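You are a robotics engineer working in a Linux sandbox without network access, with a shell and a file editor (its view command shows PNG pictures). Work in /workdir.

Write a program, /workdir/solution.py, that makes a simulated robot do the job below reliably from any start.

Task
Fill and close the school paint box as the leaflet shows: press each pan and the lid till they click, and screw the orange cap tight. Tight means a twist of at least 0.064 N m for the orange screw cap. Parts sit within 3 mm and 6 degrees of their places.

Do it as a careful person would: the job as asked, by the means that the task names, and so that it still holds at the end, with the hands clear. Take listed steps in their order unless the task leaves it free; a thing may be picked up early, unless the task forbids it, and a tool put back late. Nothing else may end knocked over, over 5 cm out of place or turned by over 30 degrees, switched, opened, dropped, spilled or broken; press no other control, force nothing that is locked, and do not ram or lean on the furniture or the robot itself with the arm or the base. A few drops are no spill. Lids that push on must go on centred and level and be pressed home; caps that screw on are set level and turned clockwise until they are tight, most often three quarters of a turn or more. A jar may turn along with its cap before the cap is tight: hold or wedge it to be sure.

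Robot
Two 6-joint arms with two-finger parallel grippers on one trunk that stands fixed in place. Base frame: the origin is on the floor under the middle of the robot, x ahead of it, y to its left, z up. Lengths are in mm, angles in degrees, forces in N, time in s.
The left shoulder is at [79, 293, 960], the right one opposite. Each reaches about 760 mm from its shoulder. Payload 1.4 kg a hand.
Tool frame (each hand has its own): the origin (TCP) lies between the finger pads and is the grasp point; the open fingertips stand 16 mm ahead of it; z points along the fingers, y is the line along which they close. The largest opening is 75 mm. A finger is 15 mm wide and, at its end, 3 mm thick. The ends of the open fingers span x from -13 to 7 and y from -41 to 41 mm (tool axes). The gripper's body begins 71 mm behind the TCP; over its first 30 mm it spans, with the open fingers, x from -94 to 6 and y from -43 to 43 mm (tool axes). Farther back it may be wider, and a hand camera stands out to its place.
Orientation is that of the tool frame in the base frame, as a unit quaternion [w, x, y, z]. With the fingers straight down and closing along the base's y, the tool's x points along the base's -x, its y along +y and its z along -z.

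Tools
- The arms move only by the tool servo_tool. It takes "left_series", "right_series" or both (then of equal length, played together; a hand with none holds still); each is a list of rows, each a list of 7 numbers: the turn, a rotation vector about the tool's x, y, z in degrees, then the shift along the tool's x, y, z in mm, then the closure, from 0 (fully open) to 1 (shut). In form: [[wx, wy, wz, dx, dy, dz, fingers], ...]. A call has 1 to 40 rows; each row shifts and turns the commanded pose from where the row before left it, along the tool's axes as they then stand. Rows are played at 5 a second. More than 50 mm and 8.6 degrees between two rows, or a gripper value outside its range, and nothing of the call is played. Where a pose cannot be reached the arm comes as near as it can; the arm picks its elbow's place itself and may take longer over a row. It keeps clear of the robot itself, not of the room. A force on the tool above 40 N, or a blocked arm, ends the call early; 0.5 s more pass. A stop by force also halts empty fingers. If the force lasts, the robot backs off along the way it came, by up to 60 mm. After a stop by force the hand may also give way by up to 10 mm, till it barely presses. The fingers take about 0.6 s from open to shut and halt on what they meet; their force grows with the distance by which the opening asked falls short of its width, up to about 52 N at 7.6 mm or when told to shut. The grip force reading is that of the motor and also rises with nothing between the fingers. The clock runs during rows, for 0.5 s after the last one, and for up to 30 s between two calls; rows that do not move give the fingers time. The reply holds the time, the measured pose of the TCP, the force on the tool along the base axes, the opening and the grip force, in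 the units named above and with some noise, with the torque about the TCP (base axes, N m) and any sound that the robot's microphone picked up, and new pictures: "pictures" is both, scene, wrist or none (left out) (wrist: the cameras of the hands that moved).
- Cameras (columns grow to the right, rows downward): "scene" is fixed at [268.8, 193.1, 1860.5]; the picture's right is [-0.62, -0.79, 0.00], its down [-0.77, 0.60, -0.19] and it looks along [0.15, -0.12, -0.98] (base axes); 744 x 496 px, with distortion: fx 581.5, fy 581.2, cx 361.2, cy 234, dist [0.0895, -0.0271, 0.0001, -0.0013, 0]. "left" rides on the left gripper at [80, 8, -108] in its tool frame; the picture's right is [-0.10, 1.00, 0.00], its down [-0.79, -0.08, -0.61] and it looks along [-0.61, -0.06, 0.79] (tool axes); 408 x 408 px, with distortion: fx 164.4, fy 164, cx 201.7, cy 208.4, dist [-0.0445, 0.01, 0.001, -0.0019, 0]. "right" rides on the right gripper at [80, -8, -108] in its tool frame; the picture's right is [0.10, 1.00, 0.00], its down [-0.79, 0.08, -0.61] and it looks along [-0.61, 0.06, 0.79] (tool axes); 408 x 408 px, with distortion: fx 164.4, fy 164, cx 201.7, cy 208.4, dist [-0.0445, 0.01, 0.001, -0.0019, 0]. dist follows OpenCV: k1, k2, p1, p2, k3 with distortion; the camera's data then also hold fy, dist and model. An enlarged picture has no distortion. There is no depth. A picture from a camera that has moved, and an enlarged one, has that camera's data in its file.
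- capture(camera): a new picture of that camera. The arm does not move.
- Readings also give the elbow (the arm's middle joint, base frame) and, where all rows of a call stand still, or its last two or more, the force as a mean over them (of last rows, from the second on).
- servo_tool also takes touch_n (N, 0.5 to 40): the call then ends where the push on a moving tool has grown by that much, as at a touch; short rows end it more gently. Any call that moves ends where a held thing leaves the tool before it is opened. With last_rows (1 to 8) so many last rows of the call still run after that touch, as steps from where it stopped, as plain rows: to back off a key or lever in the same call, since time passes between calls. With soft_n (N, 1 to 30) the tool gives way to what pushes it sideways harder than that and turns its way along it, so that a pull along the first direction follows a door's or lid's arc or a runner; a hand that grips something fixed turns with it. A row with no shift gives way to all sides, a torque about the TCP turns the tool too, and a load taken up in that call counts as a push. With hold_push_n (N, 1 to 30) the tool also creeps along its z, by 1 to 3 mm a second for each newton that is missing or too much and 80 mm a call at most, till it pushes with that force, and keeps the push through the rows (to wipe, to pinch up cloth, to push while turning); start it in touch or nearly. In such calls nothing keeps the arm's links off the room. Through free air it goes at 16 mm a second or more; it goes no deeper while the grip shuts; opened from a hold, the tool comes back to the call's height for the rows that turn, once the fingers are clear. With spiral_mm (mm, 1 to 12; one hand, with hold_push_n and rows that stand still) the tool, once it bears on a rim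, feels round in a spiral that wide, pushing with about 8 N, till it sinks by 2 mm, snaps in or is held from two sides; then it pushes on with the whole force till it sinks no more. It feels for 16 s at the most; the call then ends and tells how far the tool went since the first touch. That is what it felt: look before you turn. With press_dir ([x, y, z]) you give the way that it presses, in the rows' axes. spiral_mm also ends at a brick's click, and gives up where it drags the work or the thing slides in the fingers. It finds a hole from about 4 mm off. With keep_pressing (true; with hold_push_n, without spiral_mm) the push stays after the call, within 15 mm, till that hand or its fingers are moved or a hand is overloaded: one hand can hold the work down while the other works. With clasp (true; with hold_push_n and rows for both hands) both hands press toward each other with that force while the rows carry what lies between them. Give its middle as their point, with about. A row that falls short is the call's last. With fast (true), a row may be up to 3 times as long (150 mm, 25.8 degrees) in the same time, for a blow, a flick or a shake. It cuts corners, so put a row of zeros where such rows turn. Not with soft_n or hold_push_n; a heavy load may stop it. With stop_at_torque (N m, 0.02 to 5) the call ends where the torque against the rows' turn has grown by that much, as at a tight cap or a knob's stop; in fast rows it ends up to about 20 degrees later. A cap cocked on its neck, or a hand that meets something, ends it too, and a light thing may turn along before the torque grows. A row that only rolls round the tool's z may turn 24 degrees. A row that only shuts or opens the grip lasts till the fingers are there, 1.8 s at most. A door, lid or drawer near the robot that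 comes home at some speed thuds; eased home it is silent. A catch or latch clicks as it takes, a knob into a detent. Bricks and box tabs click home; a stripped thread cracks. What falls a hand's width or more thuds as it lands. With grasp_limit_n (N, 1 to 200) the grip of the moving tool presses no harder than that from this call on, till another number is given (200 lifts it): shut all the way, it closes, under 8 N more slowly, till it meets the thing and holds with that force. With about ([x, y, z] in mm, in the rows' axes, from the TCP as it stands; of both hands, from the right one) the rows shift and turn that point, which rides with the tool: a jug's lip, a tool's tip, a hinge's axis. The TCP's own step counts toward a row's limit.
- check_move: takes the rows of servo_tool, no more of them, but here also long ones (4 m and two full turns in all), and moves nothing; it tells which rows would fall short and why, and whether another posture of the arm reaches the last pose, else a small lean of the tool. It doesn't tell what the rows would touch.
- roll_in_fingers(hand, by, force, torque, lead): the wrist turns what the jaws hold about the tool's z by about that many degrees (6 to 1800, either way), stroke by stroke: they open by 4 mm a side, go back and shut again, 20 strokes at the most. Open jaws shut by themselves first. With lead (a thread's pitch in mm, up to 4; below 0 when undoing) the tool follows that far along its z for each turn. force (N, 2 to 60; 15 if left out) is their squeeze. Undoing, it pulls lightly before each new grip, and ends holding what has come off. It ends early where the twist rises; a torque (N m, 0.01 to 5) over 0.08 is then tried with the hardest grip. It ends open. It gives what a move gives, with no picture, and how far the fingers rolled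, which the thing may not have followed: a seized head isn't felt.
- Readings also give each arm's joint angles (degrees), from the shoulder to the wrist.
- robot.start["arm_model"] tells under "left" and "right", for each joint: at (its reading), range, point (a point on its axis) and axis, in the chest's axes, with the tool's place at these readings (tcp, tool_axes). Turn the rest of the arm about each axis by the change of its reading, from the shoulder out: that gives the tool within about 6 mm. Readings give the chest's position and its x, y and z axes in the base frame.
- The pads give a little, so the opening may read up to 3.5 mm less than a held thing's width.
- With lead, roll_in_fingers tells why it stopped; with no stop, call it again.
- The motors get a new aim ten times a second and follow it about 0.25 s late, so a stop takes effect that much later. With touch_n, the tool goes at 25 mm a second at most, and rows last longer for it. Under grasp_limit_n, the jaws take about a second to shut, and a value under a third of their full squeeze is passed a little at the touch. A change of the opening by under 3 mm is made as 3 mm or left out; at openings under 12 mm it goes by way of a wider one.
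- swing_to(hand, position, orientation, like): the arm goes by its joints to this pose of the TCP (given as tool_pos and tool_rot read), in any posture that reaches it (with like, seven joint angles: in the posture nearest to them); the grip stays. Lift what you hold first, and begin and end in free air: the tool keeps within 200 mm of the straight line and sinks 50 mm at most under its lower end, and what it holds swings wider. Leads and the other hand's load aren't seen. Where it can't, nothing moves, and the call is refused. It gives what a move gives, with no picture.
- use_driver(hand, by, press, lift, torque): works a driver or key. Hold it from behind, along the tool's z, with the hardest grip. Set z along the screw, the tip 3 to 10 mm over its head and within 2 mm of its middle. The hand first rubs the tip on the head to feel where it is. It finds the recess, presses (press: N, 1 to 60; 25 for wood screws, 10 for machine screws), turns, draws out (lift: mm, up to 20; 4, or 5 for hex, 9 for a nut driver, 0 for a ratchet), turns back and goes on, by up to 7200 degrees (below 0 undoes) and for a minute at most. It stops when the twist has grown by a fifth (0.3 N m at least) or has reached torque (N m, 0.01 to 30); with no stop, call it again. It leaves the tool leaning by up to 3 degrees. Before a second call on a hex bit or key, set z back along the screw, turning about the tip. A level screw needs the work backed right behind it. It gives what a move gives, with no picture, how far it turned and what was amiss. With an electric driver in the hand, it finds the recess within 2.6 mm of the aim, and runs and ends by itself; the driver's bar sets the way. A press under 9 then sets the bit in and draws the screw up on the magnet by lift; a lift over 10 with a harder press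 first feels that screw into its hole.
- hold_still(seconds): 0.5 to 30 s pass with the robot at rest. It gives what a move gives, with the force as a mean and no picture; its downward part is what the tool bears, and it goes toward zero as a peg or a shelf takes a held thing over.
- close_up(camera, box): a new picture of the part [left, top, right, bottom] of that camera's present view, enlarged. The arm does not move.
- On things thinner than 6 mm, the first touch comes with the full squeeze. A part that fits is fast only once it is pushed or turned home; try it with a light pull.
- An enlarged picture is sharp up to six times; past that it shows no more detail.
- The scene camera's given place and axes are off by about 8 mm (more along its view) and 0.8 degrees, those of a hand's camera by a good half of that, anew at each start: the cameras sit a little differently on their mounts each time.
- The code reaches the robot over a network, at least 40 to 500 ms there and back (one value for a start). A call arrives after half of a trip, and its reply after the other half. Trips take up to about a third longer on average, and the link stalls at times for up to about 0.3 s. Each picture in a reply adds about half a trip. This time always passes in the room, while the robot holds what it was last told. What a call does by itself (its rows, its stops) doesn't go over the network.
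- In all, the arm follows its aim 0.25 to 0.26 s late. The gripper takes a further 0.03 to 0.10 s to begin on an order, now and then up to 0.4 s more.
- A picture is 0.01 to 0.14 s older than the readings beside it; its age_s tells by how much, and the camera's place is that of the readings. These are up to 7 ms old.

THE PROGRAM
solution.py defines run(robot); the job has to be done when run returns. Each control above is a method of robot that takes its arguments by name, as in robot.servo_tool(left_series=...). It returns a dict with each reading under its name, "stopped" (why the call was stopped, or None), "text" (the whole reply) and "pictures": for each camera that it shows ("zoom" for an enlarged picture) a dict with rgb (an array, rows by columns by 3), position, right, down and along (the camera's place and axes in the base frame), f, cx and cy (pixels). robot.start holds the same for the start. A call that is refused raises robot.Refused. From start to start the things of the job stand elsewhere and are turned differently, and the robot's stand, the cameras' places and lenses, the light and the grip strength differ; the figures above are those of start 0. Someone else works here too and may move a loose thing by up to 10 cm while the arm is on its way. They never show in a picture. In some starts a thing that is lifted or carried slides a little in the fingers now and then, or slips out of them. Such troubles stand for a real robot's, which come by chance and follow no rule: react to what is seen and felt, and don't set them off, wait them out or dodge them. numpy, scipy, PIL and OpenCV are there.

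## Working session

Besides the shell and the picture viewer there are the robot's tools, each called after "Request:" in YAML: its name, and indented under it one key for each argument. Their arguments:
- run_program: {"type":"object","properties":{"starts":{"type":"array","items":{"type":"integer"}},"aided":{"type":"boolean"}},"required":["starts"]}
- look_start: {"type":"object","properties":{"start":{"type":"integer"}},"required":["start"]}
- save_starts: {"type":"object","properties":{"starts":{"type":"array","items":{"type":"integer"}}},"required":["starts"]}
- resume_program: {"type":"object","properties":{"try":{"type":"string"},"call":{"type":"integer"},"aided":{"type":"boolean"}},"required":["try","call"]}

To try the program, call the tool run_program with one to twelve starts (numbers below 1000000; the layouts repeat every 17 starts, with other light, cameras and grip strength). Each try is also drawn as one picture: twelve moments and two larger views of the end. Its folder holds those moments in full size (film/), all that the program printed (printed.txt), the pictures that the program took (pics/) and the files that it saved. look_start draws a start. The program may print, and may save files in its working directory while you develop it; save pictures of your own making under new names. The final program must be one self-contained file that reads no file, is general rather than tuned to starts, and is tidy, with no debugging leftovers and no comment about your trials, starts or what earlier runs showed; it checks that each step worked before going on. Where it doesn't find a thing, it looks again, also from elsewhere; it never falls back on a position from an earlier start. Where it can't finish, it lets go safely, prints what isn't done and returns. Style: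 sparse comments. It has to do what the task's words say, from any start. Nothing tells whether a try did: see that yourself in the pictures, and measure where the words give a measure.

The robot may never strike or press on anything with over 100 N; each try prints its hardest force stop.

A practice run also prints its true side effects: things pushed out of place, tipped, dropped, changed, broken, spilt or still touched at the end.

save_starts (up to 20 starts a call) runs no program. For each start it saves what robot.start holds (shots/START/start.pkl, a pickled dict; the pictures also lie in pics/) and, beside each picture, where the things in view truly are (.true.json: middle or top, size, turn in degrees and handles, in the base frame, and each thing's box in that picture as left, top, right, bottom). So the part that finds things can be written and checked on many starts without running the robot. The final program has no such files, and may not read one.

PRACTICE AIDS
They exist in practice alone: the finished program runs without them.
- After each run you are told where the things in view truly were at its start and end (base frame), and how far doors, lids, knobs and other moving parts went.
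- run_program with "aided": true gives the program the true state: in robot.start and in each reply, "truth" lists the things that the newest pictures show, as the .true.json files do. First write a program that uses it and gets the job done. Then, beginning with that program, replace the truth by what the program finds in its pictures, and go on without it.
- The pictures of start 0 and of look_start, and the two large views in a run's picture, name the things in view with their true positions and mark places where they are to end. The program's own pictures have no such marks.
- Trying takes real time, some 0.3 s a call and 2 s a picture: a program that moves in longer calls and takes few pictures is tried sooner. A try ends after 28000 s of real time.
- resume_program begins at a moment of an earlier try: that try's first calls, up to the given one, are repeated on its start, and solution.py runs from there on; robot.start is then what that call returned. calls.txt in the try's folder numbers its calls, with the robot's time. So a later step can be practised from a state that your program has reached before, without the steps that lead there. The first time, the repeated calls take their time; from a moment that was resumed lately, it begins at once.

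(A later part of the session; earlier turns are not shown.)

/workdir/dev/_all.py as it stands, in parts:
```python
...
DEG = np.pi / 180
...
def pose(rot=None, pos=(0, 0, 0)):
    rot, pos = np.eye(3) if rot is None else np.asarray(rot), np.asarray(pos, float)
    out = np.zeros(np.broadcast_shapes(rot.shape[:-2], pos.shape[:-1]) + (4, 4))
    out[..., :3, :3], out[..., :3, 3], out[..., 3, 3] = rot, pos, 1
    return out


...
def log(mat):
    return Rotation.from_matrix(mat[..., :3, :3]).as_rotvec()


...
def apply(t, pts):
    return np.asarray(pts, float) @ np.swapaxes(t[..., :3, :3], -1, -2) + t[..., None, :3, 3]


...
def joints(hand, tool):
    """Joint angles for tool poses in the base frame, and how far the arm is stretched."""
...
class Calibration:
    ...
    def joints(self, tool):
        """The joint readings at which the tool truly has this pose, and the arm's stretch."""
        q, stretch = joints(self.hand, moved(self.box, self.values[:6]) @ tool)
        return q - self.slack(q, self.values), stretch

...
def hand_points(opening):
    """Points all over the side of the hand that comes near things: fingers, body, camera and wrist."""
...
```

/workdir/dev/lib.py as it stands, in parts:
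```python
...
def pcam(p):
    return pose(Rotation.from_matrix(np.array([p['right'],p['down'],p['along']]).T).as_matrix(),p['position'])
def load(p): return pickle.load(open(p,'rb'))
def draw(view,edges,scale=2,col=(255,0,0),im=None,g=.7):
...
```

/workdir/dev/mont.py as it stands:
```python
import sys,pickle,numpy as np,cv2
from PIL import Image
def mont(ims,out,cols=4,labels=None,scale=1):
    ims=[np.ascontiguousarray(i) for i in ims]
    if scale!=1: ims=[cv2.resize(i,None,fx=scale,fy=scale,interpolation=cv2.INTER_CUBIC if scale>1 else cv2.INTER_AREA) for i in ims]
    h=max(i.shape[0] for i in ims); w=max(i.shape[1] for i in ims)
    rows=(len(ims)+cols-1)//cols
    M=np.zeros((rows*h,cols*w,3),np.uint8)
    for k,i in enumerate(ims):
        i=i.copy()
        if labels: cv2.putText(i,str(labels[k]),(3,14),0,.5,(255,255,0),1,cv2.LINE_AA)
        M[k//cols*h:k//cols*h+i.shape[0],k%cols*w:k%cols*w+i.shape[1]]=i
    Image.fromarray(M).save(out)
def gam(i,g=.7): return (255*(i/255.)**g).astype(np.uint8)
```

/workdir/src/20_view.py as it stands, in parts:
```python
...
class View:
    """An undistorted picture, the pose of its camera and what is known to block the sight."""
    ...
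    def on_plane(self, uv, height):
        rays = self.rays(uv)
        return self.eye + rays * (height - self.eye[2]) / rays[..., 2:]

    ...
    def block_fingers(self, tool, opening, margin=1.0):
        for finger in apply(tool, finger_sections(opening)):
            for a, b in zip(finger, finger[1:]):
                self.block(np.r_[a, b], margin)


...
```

```bash
cd /workdir; cat >> dev/lib.py <<'E'
def lview(l,block=True):
    v=View(dict(rgb=l['rgb'],f=l['f'],cx=l['centre'][0]+.5,cy=l['centre'][1]+.5),l['cam']); v.tool=l['tool']; v.opening=l['opening']; v.raw=l['rgb']
    if block: v.block_fingers(l['tool'],l['opening'])
    return v
E
cat > dev/v2.py <<'E'
from lib import *
s=load('shots/0/start.pkl'); p=s['pictures']['scene']; K=np.array([[p['f'],0,p['cx']],[0,p['fy'],p['cy']],[0,0,1]])
v=View(p,pcam(p))
for uv in [(370,303),(690,127),(744,95),(200,490),(520,222)]:
    u=cv2.undistortPoints(np.array([[uv]],float),K,p['dist'],P=K)[0,0]; print(uv,v.on_plane(u,919))
L=load('runs/008_start4/log.pkl')
for l in L:
    if l['tag']!='wide' and ('well' in l['tag'] or 'pan' in l['tag']):
        P=apply(l['tool'],hand_points(75))+l['O']; q=joints(l['hand'],pose(None,l['O'])@l['tool'])[0]; i=P[:,0].argmin(); print(l['tag'][:6],(l['tool'][:3,3]+l['O']).round(),P[i].round(),(q/DEG).round())
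ims=[]
for st in (11,4,2):
    L=load(f'runs/008_start{st}/log.pkl')
    ims+=[gam(l['rgb']) for l in L if l['tag'].startswith('white')][:4]
ims+=[gam(l['rgb']) for l in load('runs/008_start11/log.pkl') if l['tag'].startswith('red')][:4]
mont(ims,'pics/a.png',4)
E
python dev/v2.py
```

```text
(370, 303) [315.47 137.66 919.  ]
(690, 127) [ 219.25 -465.23  919.  ]
(744, 95) [ 206.07 -571.56  919.  ]
(200, 490) [254.85 506.92 919.  ]
(520, 222) [ 268.38 -139.46  919.  ]
square [284. 221. 821.] [198. 194. 932.] [-10.  17. 126.  43.  -5. -39.]
square [248. 224. 825.] [184. 237. 874.] [-16. -10. 151.  27. -19.  56.]
square [254. 221. 825.] [159. 207. 906.] [-22.  -0. 141.  45. -14. 114.]
square [233. 231. 836.] [112. 280. 930.] [-33. -13. 151.  29.  10.  10.]
white  [ 363. -291.  821.] [ 291. -272.  942.] [-5. 37. 97. 59.  6. 24.]
white  [ 313. -286.  825.] [ 173. -342.  883.] [ -2.  -7. 151.  10.  15. -28.]
white  [ 329. -293.  826.] [ 256. -244.  916.] [  -3.   13.  126.   48.   21. -109.]
white  [ 328. -259.  825.] [ 237. -138.  881.] [ 18.   7. 135.  31. -30.  77.]
yellow [ 401. -307.  821.] [ 348. -253.  942.] [-12.  38.  95.  57.  11.  48.]
yellow [ 357. -283.  825.] [ 208. -301.  882.] [  1.   2. 143.   5.   6. -11.]
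yellow [ 375. -296.  828.] [ 301. -246.  917.] [  -3.   21.  114.   51.   21. -109.]
yellow [ 371. -254.  822.] [ 276. -129.  859.] [ 20.  16. 127.  30. -37.  78.]
red pa [ 502. -300.  822.] [ 395. -393.  958.] [-10.  37.  96.  41.  14. 110.]
red pa [ 508. -249.  825.] [ 417. -128.  881.] [ 12.  40.  86.  44. -29.  70.]
red pa [ 493. -274.  827.] [ 352. -331.  883.] [  1.  28. 108.  17.  14. -26.]
red pa [ 506. -291.  826.] [ 448. -326.  871.] [ -5.  46.  75.  61.  30. -95.]
grey p [ 417. -171.  820.] [359. -64. 850.] [ 31.  43.  87.  58. -13. -58.]
grey p [ 401. -203.  825.] [ 252. -222.  882.] [ 16.  13. 131.   6.  -1.   1.]
grey p [ 426. -190.  827.] [ 362. -177.  877.] [ 20.  32.  98.  53. -23.  96.]
grey p [ 417. -233.  822.] [ 358. -274.  863.] [  0.  28. 109.  43.  37. -89.]
```

View /workdir/pics/a.png

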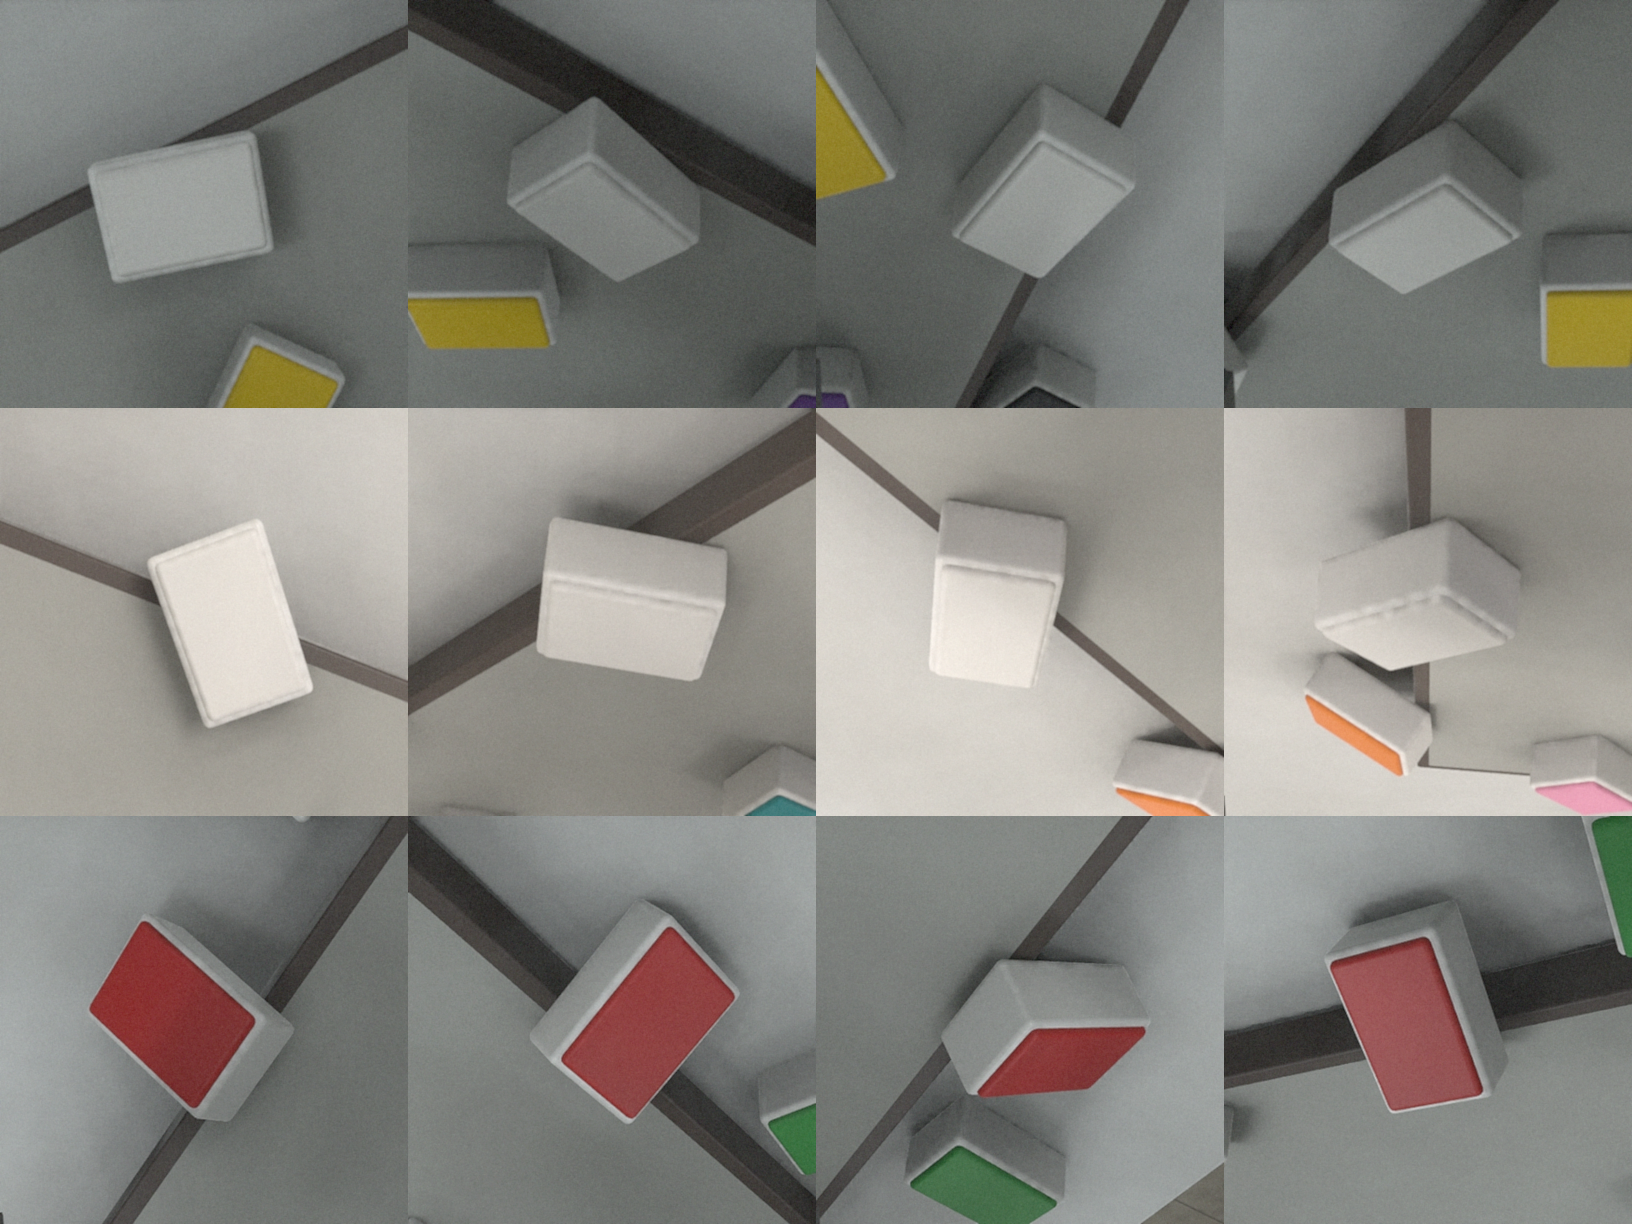

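```bash
cd /workdir; cat > dev/v2.py <<'E'
from lib import *
ims=[]
for st,tags in ((11,('square',)),(4,('square','yellow d')),(2,('green e',))):
    L=load(f'runs/008_start{st}/log.pkl')
    for t in tags: ims+=[gam(l['rgb']) for l in L if l['tag'].startswith(t)][:4]
mont(ims,'pics/a.png',4,scale=.8)
ims=[]
for st in (0,5,7,4):
    s=load(f'shots/{st}/start.pkl'); p=s['pictures']['scene']; K=np.array([[p['f'],0,p['cx']],[0,p['fy'],p['cy']],[0,0,1]])
    p=dict(p,rgb=cv2.undistort(p['rgb'],K,p['dist'])); v=View(p,pcam(p)); im=draw(v,None,1,g=.5)
    for z,c in ((919,(255,0,0)),(740,(0,255,0))):
        for x in (100,200,300): draw(v,np.array([[x,y,z] for y in range(-600,601,20)]),1,c,im)
    ims.append(im)
mont(ims,'pics/b.png',2)
E
python dev/v2.py
```

```text
(no output)
```

View /workdir/pics/a.png

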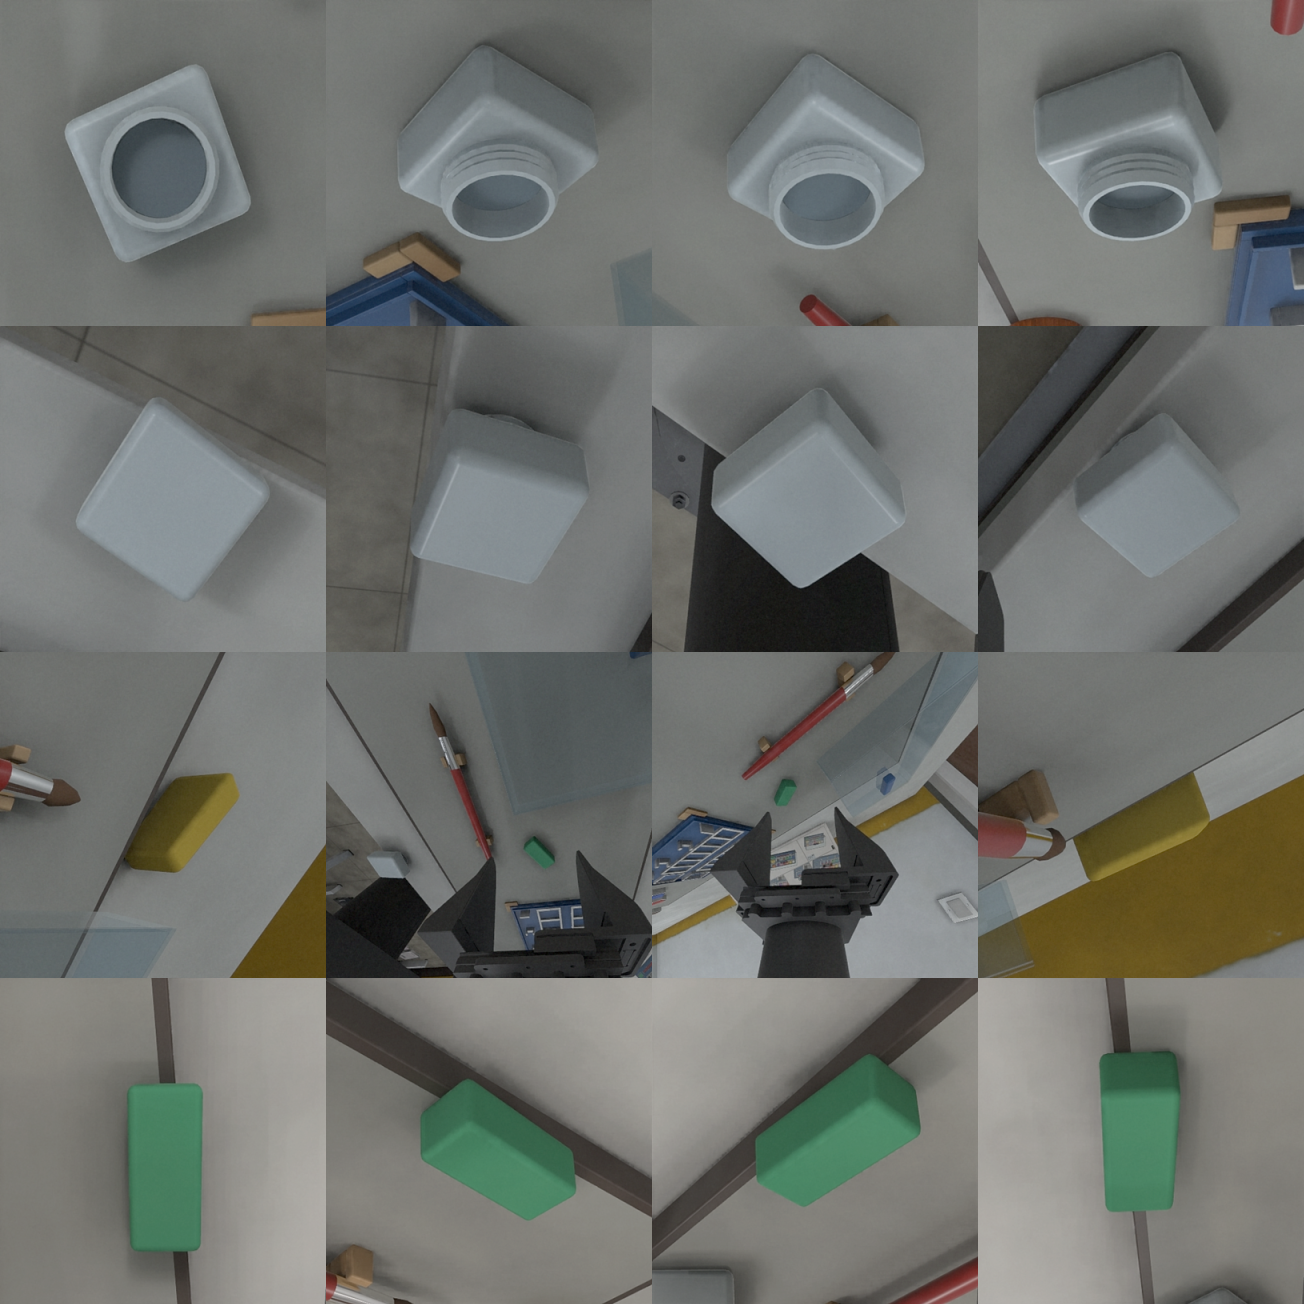

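View /workdir/pics/b.png

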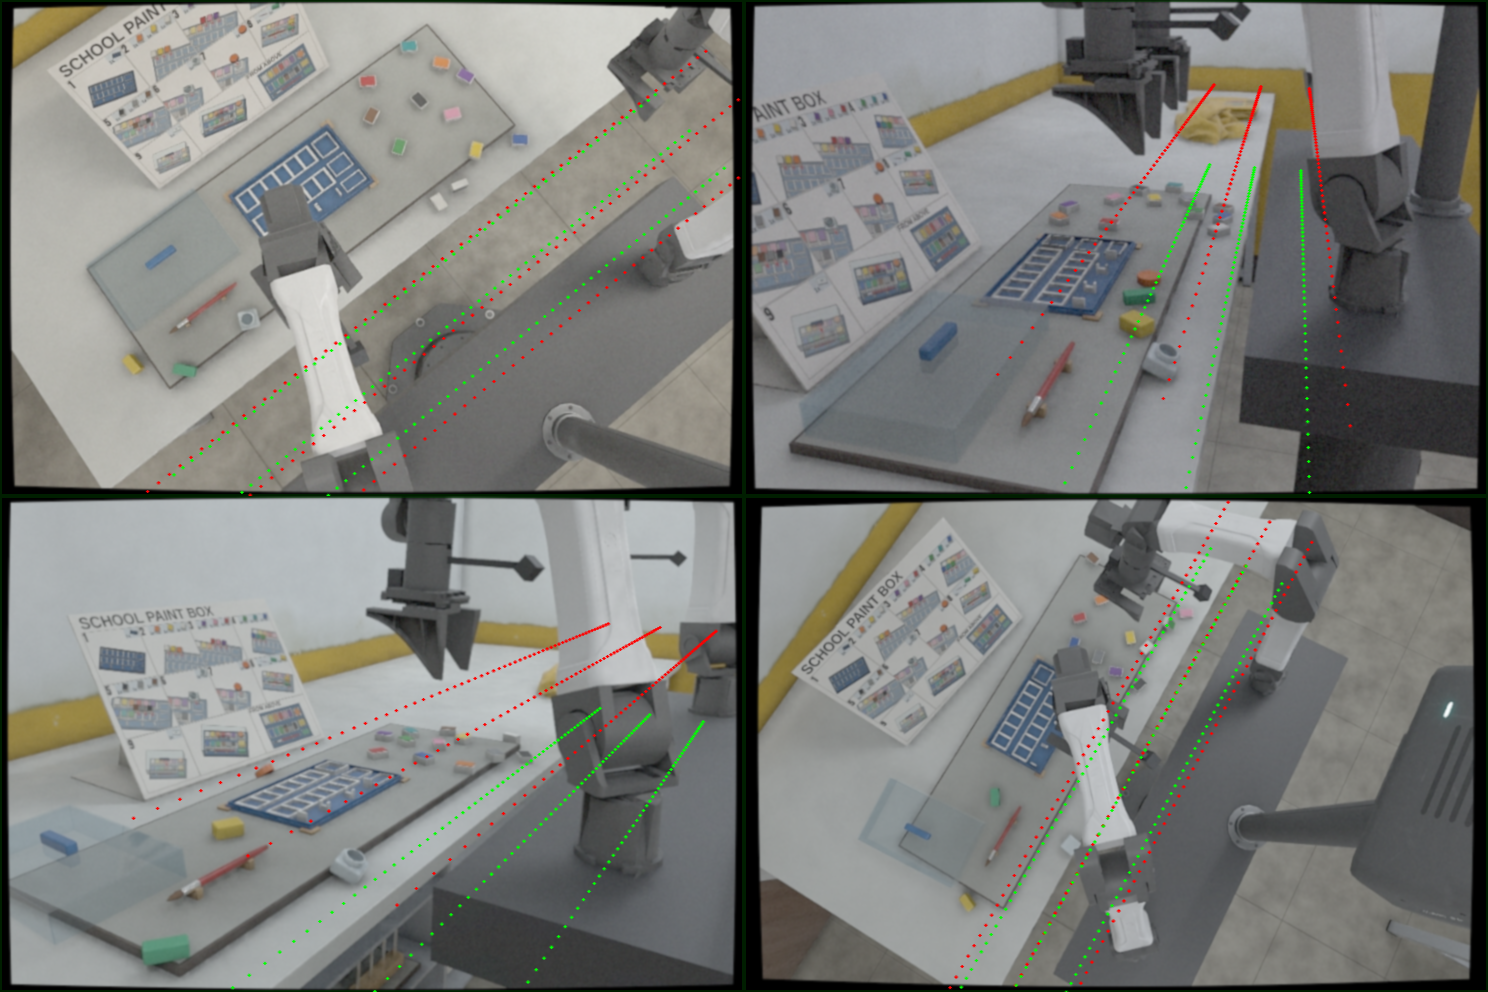

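```bash
cd /workdir; cat > dev/v2.py <<'E'
from lib import *
ims=[]
for st,tags in ((11,('lid','brush')),(2,('lid',)),(4,('lid',))):
    L=load(f'runs/008_start{st}/log.pkl')
    for t in tags: ims+=[gam(l['rgb']) for l in L if l['tag'].startswith(t)][:4]
mont(ims,'pics/a.png',4)
E
python dev/v2.py
```

```text
(no output)
```

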